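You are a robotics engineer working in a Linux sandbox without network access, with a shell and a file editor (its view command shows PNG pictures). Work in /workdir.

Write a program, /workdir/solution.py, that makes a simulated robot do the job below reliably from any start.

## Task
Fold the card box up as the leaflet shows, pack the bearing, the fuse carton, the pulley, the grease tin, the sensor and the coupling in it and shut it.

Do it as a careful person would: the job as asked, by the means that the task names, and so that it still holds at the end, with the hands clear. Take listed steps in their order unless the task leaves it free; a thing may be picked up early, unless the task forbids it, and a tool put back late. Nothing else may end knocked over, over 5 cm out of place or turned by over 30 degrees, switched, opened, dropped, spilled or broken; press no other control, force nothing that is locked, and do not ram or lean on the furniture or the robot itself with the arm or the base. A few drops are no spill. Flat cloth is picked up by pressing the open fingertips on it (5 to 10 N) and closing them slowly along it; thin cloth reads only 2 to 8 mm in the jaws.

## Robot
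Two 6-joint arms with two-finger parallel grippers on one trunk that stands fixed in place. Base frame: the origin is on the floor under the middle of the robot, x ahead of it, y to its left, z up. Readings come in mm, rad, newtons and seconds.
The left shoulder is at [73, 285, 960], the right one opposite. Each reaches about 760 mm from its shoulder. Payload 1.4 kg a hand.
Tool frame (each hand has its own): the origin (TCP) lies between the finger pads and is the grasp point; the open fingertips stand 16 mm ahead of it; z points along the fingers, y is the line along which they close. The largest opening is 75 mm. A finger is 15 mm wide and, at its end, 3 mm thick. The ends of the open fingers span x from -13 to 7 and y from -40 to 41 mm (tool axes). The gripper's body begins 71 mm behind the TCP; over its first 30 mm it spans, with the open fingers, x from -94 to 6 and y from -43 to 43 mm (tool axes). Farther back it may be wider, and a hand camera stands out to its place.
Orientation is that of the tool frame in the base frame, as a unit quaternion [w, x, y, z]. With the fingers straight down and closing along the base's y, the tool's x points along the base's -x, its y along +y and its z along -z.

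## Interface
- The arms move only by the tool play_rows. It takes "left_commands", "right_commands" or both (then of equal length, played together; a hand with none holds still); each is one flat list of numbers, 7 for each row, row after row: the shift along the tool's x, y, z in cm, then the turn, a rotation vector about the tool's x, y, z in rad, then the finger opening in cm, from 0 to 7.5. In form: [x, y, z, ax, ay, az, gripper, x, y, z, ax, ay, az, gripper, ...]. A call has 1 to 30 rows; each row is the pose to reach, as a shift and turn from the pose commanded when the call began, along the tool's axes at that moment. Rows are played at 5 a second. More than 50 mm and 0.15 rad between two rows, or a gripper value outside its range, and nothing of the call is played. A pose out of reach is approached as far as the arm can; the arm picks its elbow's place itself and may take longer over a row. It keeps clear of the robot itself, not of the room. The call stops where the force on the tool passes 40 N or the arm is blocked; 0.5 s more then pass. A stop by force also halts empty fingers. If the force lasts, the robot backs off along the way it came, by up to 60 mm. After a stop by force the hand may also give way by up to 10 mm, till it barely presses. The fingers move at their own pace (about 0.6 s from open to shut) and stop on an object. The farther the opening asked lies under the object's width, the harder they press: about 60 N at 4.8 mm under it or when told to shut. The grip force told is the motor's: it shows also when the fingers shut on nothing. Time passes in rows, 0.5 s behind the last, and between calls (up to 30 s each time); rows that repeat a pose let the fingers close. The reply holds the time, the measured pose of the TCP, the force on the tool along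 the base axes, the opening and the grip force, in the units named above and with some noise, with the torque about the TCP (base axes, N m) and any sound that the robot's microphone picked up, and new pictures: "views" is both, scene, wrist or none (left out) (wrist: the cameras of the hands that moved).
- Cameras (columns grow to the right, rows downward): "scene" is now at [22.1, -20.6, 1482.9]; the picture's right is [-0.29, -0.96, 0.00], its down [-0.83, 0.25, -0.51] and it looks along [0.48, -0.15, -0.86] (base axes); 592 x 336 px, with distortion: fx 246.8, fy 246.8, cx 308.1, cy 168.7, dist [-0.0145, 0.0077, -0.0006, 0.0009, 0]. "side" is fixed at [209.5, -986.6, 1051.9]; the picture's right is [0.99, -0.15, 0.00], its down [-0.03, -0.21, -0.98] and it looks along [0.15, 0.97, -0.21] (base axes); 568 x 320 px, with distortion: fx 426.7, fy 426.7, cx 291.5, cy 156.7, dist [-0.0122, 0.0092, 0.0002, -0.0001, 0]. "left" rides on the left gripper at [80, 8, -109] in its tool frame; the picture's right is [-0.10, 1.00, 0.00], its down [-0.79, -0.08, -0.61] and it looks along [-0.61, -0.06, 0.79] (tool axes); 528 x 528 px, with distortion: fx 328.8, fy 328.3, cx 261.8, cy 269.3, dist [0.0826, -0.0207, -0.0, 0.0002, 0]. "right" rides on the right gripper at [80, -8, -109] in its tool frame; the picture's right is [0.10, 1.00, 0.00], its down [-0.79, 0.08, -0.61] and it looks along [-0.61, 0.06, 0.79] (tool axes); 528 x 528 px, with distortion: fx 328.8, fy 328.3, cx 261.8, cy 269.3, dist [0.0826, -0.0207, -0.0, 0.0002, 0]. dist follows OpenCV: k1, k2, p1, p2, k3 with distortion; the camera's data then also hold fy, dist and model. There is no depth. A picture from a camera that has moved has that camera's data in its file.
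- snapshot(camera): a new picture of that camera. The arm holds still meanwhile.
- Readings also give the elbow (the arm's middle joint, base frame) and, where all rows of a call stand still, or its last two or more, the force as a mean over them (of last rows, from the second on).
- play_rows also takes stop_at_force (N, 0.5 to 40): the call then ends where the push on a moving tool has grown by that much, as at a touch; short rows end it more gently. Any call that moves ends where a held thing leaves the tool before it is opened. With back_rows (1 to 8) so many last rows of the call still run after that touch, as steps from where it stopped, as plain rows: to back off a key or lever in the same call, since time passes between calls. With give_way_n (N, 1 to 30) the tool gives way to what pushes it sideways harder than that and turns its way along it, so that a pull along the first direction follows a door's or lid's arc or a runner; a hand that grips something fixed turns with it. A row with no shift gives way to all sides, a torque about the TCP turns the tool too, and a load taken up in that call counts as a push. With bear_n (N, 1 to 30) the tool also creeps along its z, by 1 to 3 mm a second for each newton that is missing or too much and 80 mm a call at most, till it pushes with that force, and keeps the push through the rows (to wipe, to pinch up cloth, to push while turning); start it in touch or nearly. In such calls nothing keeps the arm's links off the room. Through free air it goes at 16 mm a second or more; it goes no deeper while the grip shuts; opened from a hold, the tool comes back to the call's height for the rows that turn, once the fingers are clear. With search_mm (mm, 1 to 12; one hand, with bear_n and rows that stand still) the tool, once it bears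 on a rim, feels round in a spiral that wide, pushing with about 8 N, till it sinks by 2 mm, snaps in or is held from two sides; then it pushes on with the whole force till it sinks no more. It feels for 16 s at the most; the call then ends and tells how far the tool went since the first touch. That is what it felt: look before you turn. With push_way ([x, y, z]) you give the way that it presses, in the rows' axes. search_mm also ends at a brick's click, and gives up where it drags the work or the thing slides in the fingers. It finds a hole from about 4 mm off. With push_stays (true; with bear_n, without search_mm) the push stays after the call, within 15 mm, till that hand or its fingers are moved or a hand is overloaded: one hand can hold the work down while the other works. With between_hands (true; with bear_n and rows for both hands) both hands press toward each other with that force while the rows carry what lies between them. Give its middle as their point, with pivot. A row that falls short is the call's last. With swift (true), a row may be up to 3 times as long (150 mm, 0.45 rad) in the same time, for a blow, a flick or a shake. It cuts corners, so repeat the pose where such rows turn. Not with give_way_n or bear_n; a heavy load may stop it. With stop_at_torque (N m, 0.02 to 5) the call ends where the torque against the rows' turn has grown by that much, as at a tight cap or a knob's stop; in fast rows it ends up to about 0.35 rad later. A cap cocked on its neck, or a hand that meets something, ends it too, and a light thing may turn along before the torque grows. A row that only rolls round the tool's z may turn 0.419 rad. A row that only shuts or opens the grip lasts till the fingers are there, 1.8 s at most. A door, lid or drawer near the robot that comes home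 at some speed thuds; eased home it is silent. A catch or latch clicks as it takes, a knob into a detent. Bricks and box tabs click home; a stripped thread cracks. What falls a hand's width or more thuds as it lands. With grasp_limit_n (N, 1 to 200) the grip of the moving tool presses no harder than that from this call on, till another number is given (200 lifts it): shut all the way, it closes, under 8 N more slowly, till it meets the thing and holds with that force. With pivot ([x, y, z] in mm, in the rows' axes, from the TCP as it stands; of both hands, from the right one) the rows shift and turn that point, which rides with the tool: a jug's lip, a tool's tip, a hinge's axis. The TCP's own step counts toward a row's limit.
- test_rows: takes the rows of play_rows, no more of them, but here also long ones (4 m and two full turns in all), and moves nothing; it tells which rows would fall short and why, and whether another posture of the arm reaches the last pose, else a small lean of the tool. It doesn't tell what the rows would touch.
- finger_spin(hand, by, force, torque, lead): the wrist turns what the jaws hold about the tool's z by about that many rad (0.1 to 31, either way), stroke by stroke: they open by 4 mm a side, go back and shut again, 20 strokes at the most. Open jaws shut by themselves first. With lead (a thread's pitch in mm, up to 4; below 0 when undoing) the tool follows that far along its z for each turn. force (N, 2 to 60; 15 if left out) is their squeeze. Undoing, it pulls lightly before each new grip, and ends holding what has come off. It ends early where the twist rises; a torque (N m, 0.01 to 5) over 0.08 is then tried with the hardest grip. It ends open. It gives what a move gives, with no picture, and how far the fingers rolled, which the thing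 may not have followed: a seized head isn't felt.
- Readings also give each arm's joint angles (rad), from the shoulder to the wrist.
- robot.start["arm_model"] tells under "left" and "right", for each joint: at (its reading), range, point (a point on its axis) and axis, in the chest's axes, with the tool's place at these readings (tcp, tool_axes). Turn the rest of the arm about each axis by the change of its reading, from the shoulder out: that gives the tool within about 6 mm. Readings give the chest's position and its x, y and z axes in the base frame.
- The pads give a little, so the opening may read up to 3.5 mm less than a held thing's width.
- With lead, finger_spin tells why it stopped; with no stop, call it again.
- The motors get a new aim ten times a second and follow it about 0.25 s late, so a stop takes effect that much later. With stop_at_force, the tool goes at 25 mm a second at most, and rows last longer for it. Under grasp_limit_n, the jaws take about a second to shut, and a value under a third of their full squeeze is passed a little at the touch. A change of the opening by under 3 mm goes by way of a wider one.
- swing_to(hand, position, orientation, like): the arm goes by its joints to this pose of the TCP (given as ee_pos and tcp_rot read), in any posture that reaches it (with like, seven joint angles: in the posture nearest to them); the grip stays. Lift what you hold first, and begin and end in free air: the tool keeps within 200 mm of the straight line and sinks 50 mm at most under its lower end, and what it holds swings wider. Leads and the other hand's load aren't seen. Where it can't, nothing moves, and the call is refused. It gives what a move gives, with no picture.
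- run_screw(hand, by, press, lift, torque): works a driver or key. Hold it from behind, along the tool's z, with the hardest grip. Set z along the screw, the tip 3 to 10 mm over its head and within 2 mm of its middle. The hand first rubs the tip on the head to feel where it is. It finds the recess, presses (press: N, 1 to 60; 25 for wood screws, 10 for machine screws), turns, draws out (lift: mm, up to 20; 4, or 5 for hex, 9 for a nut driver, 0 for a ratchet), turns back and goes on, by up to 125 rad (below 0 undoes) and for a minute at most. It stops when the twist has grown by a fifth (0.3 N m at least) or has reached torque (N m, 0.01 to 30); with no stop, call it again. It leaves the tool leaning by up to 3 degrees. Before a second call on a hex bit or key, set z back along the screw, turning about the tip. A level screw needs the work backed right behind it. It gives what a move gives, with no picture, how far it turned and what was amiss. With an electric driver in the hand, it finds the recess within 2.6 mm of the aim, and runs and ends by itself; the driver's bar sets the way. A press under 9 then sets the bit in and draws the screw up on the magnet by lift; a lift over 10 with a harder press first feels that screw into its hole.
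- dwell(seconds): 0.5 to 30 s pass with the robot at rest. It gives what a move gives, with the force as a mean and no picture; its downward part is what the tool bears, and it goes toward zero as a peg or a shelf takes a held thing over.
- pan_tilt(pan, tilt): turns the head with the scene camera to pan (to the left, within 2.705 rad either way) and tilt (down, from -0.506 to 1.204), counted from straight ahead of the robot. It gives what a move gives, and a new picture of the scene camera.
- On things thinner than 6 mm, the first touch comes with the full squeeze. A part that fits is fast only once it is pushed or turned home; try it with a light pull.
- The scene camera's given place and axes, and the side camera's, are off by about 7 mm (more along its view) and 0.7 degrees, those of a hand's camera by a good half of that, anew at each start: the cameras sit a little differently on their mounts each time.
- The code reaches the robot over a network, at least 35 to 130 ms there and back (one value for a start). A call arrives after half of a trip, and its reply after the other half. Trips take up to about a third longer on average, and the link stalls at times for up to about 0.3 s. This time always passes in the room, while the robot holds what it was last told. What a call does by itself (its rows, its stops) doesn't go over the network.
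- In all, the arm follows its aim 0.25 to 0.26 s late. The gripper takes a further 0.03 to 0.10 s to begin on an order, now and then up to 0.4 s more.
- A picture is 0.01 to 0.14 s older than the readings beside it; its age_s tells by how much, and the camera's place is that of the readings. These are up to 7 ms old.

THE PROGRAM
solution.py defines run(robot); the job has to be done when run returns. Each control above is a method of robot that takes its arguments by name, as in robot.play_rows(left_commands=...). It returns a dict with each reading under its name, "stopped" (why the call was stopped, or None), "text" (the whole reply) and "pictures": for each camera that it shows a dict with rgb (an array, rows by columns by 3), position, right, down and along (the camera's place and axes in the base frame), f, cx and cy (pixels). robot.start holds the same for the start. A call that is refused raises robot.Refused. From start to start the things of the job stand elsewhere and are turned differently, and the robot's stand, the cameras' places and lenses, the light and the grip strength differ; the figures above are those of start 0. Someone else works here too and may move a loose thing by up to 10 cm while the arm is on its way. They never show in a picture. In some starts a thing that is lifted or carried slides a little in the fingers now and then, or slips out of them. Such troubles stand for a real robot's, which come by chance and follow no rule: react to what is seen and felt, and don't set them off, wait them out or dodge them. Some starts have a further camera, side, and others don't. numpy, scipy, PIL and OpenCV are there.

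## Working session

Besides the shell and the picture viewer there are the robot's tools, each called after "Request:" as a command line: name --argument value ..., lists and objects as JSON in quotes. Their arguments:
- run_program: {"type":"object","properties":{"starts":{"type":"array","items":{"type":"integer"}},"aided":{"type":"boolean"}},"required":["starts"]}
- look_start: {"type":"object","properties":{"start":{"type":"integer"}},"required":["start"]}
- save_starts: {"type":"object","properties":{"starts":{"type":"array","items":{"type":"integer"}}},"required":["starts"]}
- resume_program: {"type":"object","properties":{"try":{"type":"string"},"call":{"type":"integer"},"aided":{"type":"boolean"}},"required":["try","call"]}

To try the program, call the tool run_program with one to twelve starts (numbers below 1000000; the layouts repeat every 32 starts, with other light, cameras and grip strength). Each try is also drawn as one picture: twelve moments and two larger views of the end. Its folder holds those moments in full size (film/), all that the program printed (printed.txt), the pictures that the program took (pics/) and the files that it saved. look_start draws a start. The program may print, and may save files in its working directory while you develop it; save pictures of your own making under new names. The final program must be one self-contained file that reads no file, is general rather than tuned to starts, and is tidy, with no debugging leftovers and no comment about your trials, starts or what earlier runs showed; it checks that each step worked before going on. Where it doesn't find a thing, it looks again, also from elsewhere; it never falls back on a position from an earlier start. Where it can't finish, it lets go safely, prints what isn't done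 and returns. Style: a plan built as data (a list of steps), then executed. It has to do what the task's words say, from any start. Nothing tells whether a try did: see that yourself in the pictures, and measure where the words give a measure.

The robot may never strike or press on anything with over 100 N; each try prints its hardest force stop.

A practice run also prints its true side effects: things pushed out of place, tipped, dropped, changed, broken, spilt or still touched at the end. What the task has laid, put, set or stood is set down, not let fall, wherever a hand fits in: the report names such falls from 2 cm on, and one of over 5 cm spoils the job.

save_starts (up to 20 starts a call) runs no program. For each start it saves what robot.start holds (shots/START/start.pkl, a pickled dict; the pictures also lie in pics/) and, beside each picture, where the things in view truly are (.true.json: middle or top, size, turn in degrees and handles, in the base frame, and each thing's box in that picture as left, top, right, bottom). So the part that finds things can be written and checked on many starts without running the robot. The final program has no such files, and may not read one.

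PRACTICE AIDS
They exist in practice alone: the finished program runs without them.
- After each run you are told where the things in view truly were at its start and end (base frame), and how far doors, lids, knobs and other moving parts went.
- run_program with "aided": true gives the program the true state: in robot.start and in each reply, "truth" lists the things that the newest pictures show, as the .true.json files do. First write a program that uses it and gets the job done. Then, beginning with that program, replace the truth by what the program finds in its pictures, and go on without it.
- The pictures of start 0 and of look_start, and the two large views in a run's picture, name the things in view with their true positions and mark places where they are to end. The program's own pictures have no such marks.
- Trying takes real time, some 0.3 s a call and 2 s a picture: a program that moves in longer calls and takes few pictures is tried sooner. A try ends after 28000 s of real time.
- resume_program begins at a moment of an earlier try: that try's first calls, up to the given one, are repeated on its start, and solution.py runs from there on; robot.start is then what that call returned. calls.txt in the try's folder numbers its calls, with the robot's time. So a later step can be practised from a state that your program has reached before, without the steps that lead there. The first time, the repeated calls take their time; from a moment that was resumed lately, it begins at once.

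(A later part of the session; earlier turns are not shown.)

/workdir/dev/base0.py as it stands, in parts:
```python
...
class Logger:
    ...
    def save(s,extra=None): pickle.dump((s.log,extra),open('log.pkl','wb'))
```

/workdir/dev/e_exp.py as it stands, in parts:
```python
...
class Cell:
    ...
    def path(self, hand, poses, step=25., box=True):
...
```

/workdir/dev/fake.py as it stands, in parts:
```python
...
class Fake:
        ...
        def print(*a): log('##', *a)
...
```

View /tmp/ends.png

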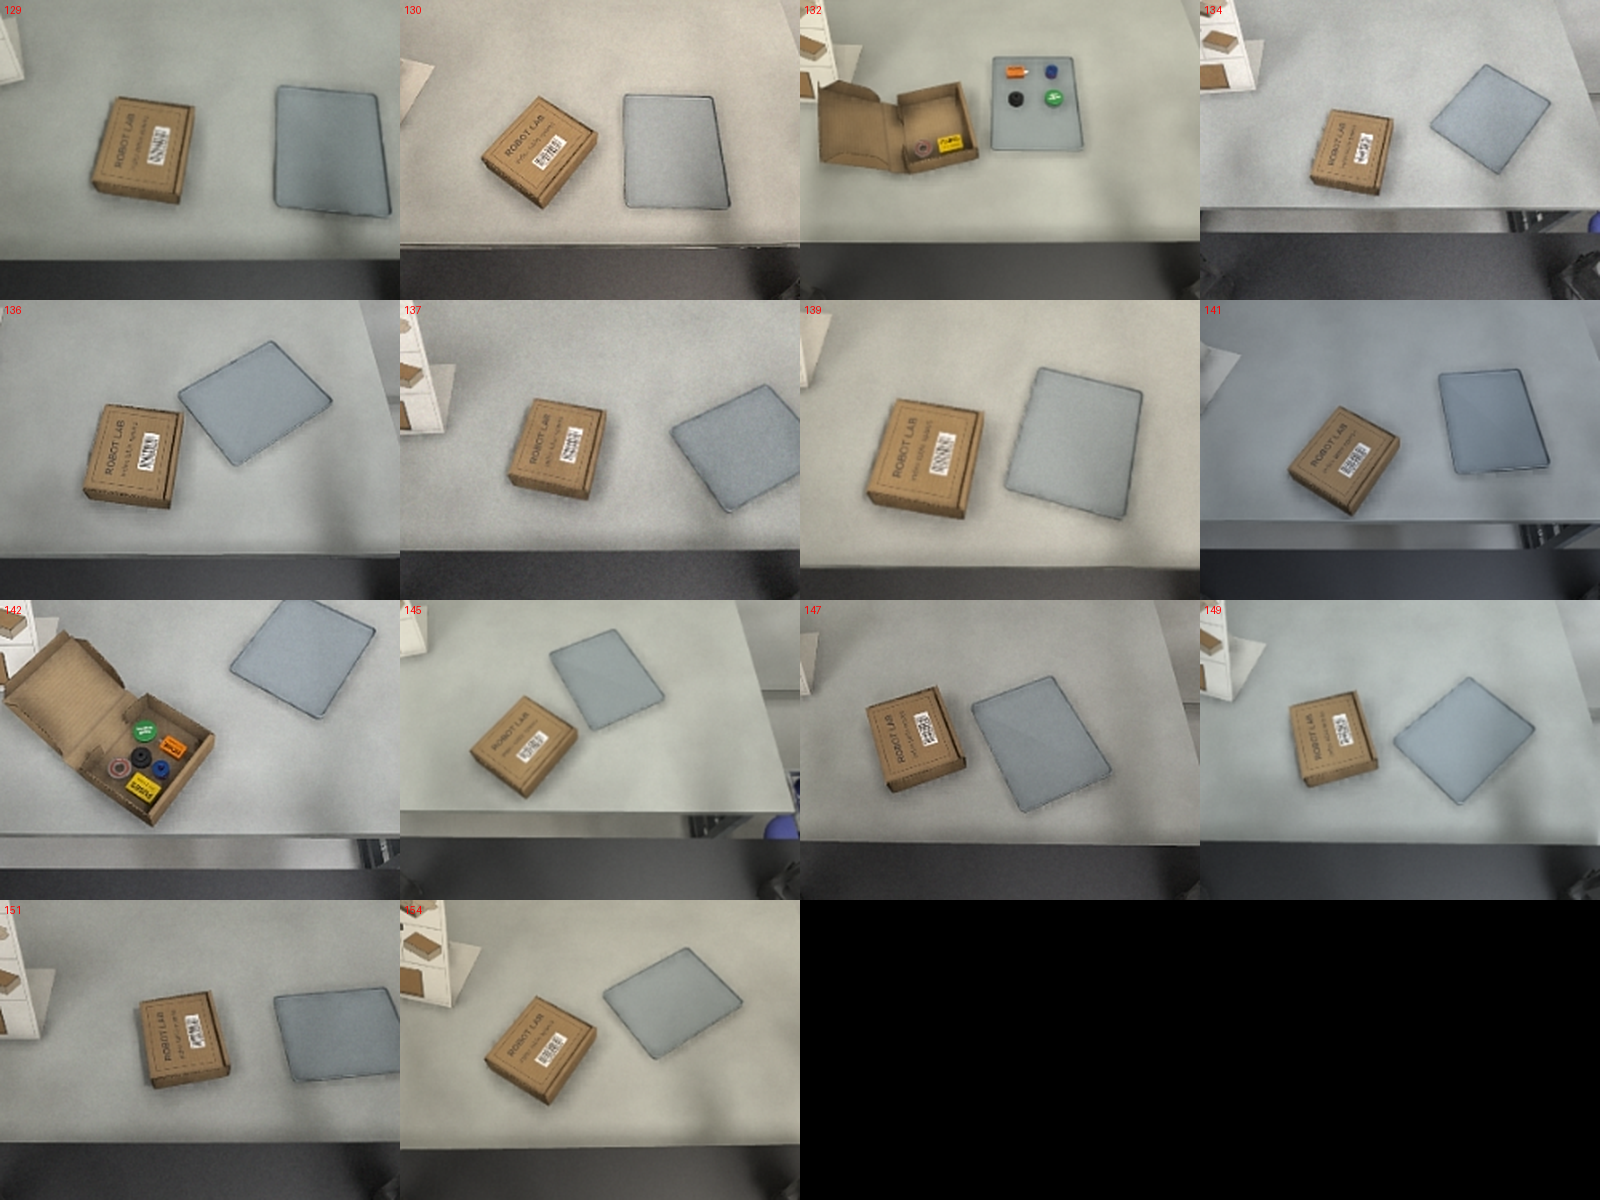

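View /workdir/runs/081_start145/film.png

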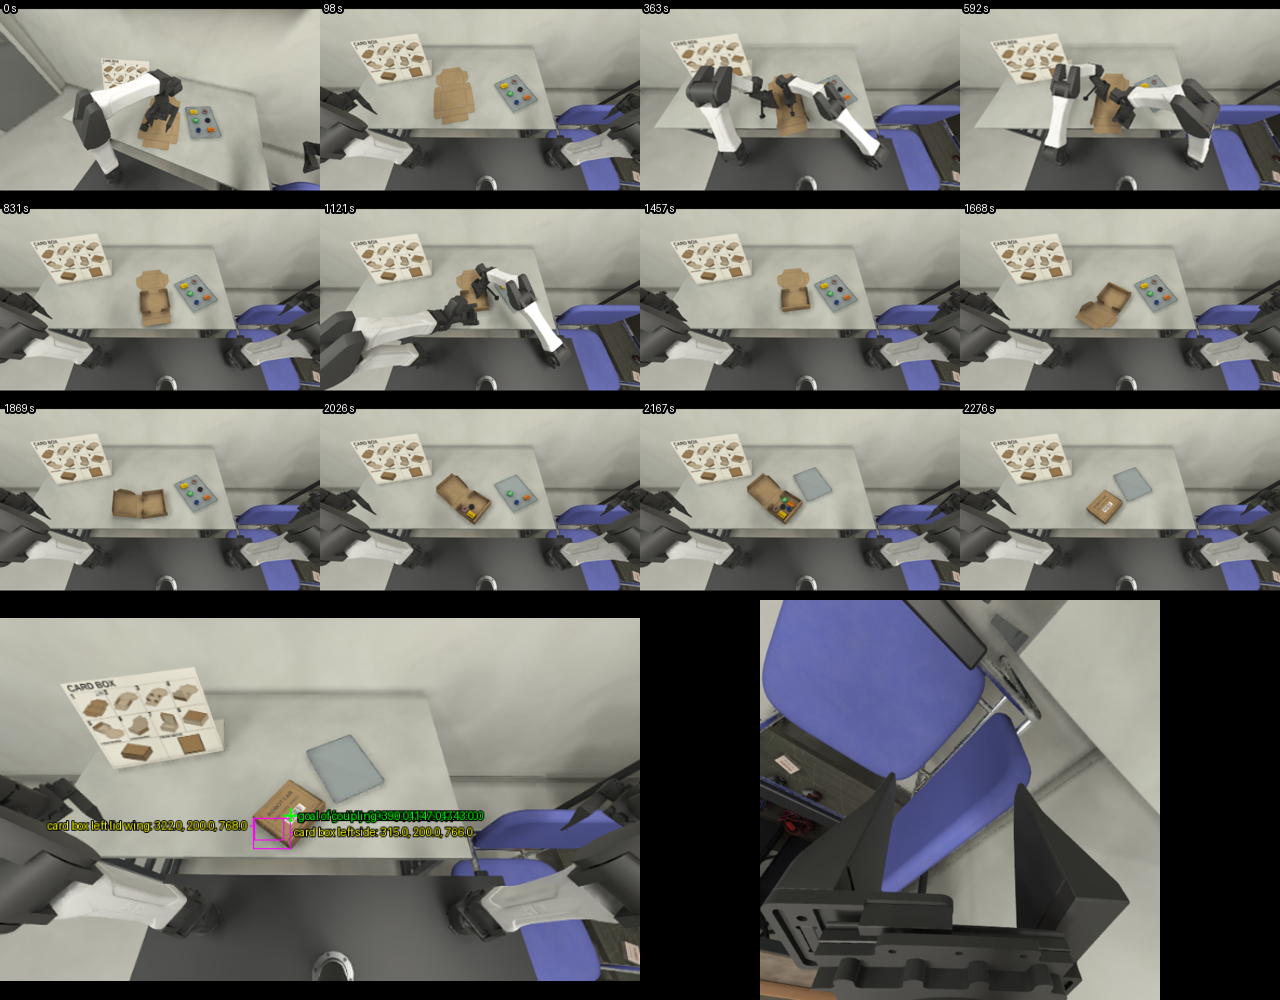

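```bash
cd /workdir; python3 - <<'EOF'
from PIL import Image, ImageDraw
import glob, os, re
num = lambda f: int(re.match(r'\d+', os.path.basename(f)).group())
W, H = 520, 390
sheet = Image.new('RGB', (3 * W, 2 * H))
def put(i, f, label, box=(190, 90, 440, 277)):
    im = Image.open(f).convert('RGB')
    im = (im.crop(box) if box else im).resize((W, H), Image.LANCZOS)
    ImageDraw.Draw(im).text((4, 4), label + ' ' + os.path.basename(f), fill=(255, 0, 0))
    sheet.paste(im, (i % 3 * W, i // 3 * H))
S = lambda s, c='scene': sorted(glob.glob(f'runs/081_start{s}/pics/*{c}*.png'), key=num)
put(0, S(132)[-1], '132'); put(1, S(142)[-1], '142')
put(2, S(145)[-1], '145', (240, 130, 360, 220))
for s in (145, 136):
    print(s, [os.path.basename(f) for f in S(s)[-12:]])
put(3, S(145)[-5], '145', (200, 100, 360, 220))
put(4, S(136)[-4], '136', (200, 100, 360, 220))
put(5, S(136)[-5], '136', (200, 100, 360, 220))
sheet.save('/tmp/ends2.png')
EOF
for s in 145 136 134; do echo == $s; grep -n -i "click\|thud\|stopped" runs/081_start$s/calls.txt | head; done; head -3 runs/081_start145/calls.txt; sed -n 505,548p src/i_fold.py
```

```text
145 ['815_scene.png', '839_scene.png', '857_scene.png', '875_scene.png', '893_scene.png', '911_scene.png', '929_scene.png', '933_scene.png', '943_scene.png', '952_scene.png', '982_scene.png', '995_scene.png']
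136 ['643_scene.png', '659_scene.png', '675_scene.png', '691_scene.png', '701_scene.png', '719_scene.png', '735_scene.png', '739_scene.png', '746_scene.png', '755_scene.png', '784_scene.png', '799_scene.png']
== 145
== 136
== 134
1 2.9 s play_rows
2 4.7 s play_rows
3 6.0 s pan_tilt
        def folds(front, total):
            return {'front': max(front, start), 'top': min(total, 88), 'inner': max(total - 88, 0)}

        def pushing(front, total, force):
            tip = on_flap(front, total, 30) - 3 * crease.way(front + total + 90) - 54 * crease.way(156)
            return edge.pad(tip, 24, 54., vec(0, *force), folds(front, total))

        def rolling(front, total, height, force):
            back = crease.at(front, height, edge.place) - CARD / 2 * crease.way(front + 90)
            _, y, z = (on_flap(front, total, 32) - back)[0]
            return edge.pad(back, np.degrees(np.arctan2(z, y)), np.hypot(y, z), vec(0, *force), folds(front, total), 6.)

        def backing(front, force, off=0):
            back = crease.at(front, 40, edge.place) - CARD / 2 * crease.way(front + 90) - off * EY
            return edge.pad(back, 32, 70., force * EY, folds(front, bent))

        def squeezing(lean, gap, grip, height=17, down=0.):
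            p = crease.at(90, height, edge.place) + (gap - CARD) / 2 * EY
            return Way(p, edge.axes(lean), grip, vec(0, 2, -down), folds(90, 180), 6.)

        def go(way):
            self.work(way)
            if self.error(way)[2] > 16 or self.cell.arms[self.hand].width > way.grip + 9:
                self.buckled += 1
                raise Trouble('the flap does not go down')

        rise = [backing(start, 0, 22), backing(start, 0), backing(70, 1.5), backing(86, 2.5)] if bent > 85 else [
            pushing(start - 8, bent, (0, 0)), pushing(start, bent, (0, 0)), pushing(62, bent + 5, (1, -.5)),
            pushing(76, bent + 12, (2, -1.5)), pushing(86, max(bent + 15, 66), (2, -4))]
        above = rise[0]._replace(p=rise[0].p + 50 * EZ, pace=15)
        over = [rolling(*row) for row in ((88, 85, 35, (2, -6)), (89, 105, 29, (2, -8)), (89, 125, 24, (2, -7)), (90, 145, 20, (2, -4)))]
        rock = [squeezing(-8, 24, 24.), squeezing(-22, 14, 24.), squeezing(0, 10, 24.), squeezing(0, 10, 24., 65)._replace(force=NO_FORCE, pace=15)]
        self.begin(Stroke(edge.cost, [above, *rise, *over, *rock], FRONT, self.on_base(18)))
        for way in (*rise, *over, rock[0]):
            go(way)
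        self.cell.heard = ''
        for lean in (-8, -14, -20, -26, 0, -14, -22):
            self.work(squeezing(lean, 14, 3., down=4))
            if 'click' in self.cell.heard:
                break
        self.buckled = 0 if 'click' in self.cell.heard else 2
        opened = max(24, self.cell.arms[self.hand].width + 10)
        self.work(*(way._replace(force=NO_FORCE, grip=opened) for way in (squeezing(lean, 14, opened), *rock[2:])))
        self.world.assume(**ROLLED if 'click' in self.cell.heard else dict(front=55, top=70, inner=30))
```

View /tmp/ends2.png

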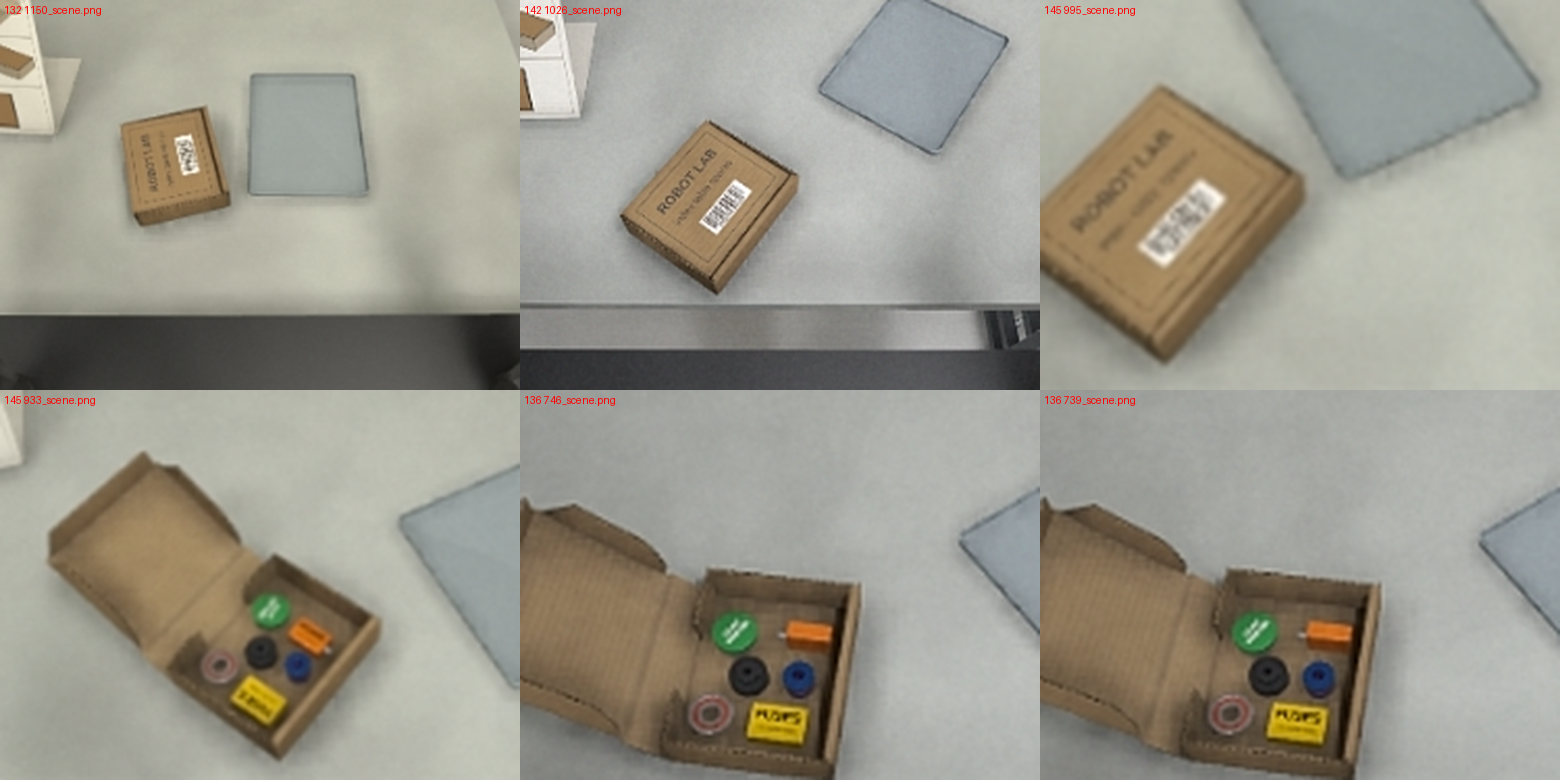

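```bash
cd /workdir; python3 - <<'EOF'
from PIL import Image, ImageDraw
import glob, os, re
num = lambda f: int(re.match(r'\d+', os.path.basename(f)).group())
fs = [f for f in sorted(glob.glob('runs/081_start136/pics/*.png'), key=num) if 688 <= num(f) <= 722]
W = 330
sheet = Image.new('RGB', (4 * W, W * ((len(fs) + 3) // 4)))
for i, f in enumerate(fs):
    im = Image.open(f).convert('RGB')
    im = (im.crop((210, 70, 430, 290)) if 'scene' in f else im).resize((W, W), Image.LANCZOS)
    ImageDraw.Draw(im).text((4, 4), os.path.basename(f), fill=(255, 0, 0))
    sheet.paste(im, (i % 4 * W, i // 4 * W))
sheet.save('/tmp/s136.png')
EOF
cmp solution.py runs/080_start129/solution.py && cmp solution.py runs/081_start154/solution.py && echo "solution.py is the tested file"; grep -n -i "start [0-9]\|trial\|debug\|truth\|pickle\|open(" solution.py
```

```text
solution.py is the tested file
```

View /tmp/s136.png

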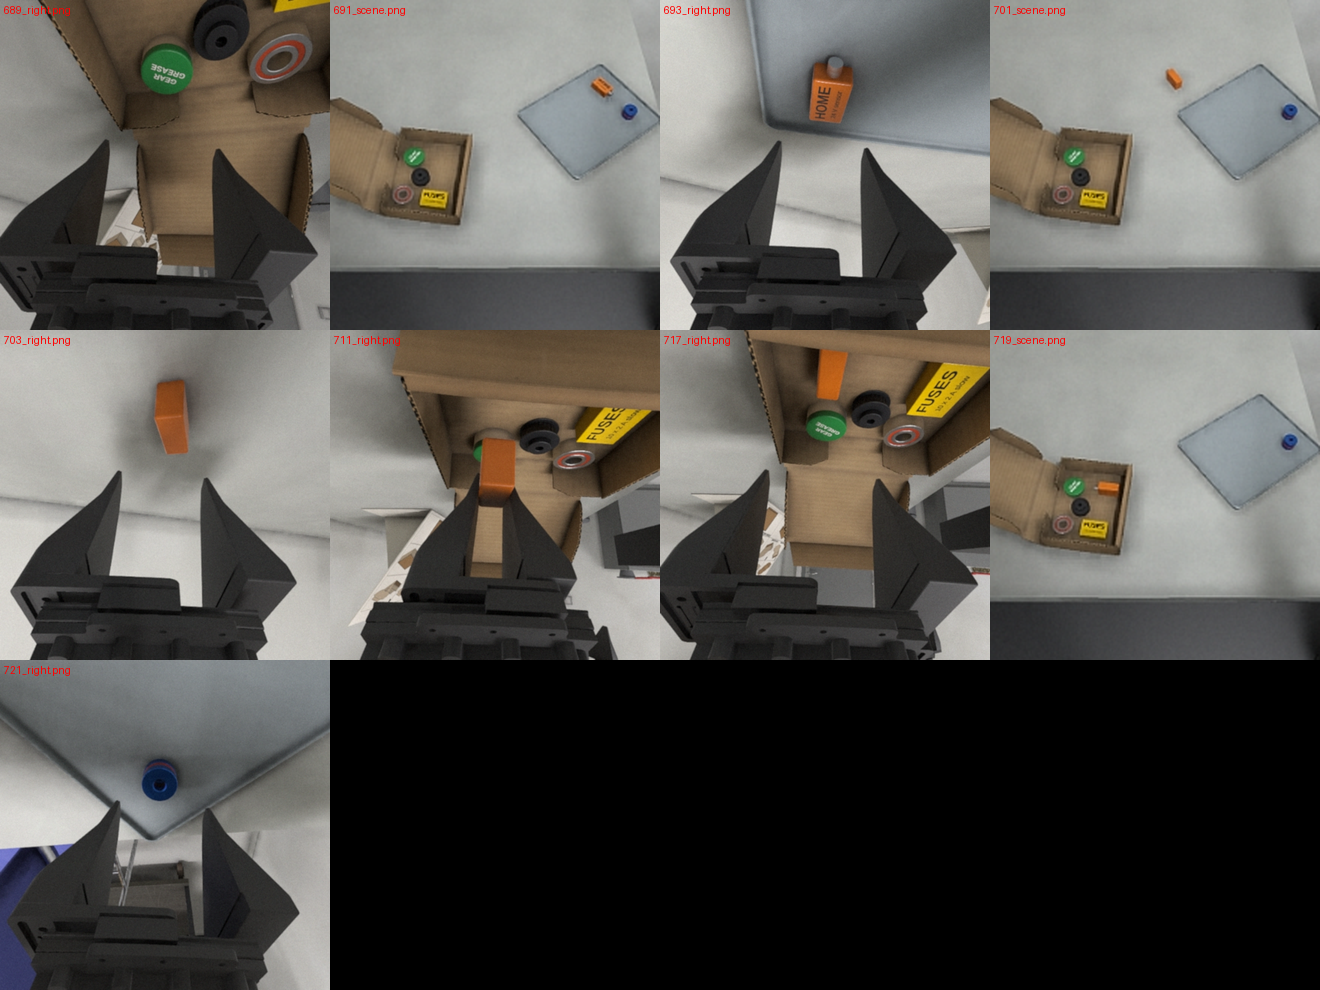

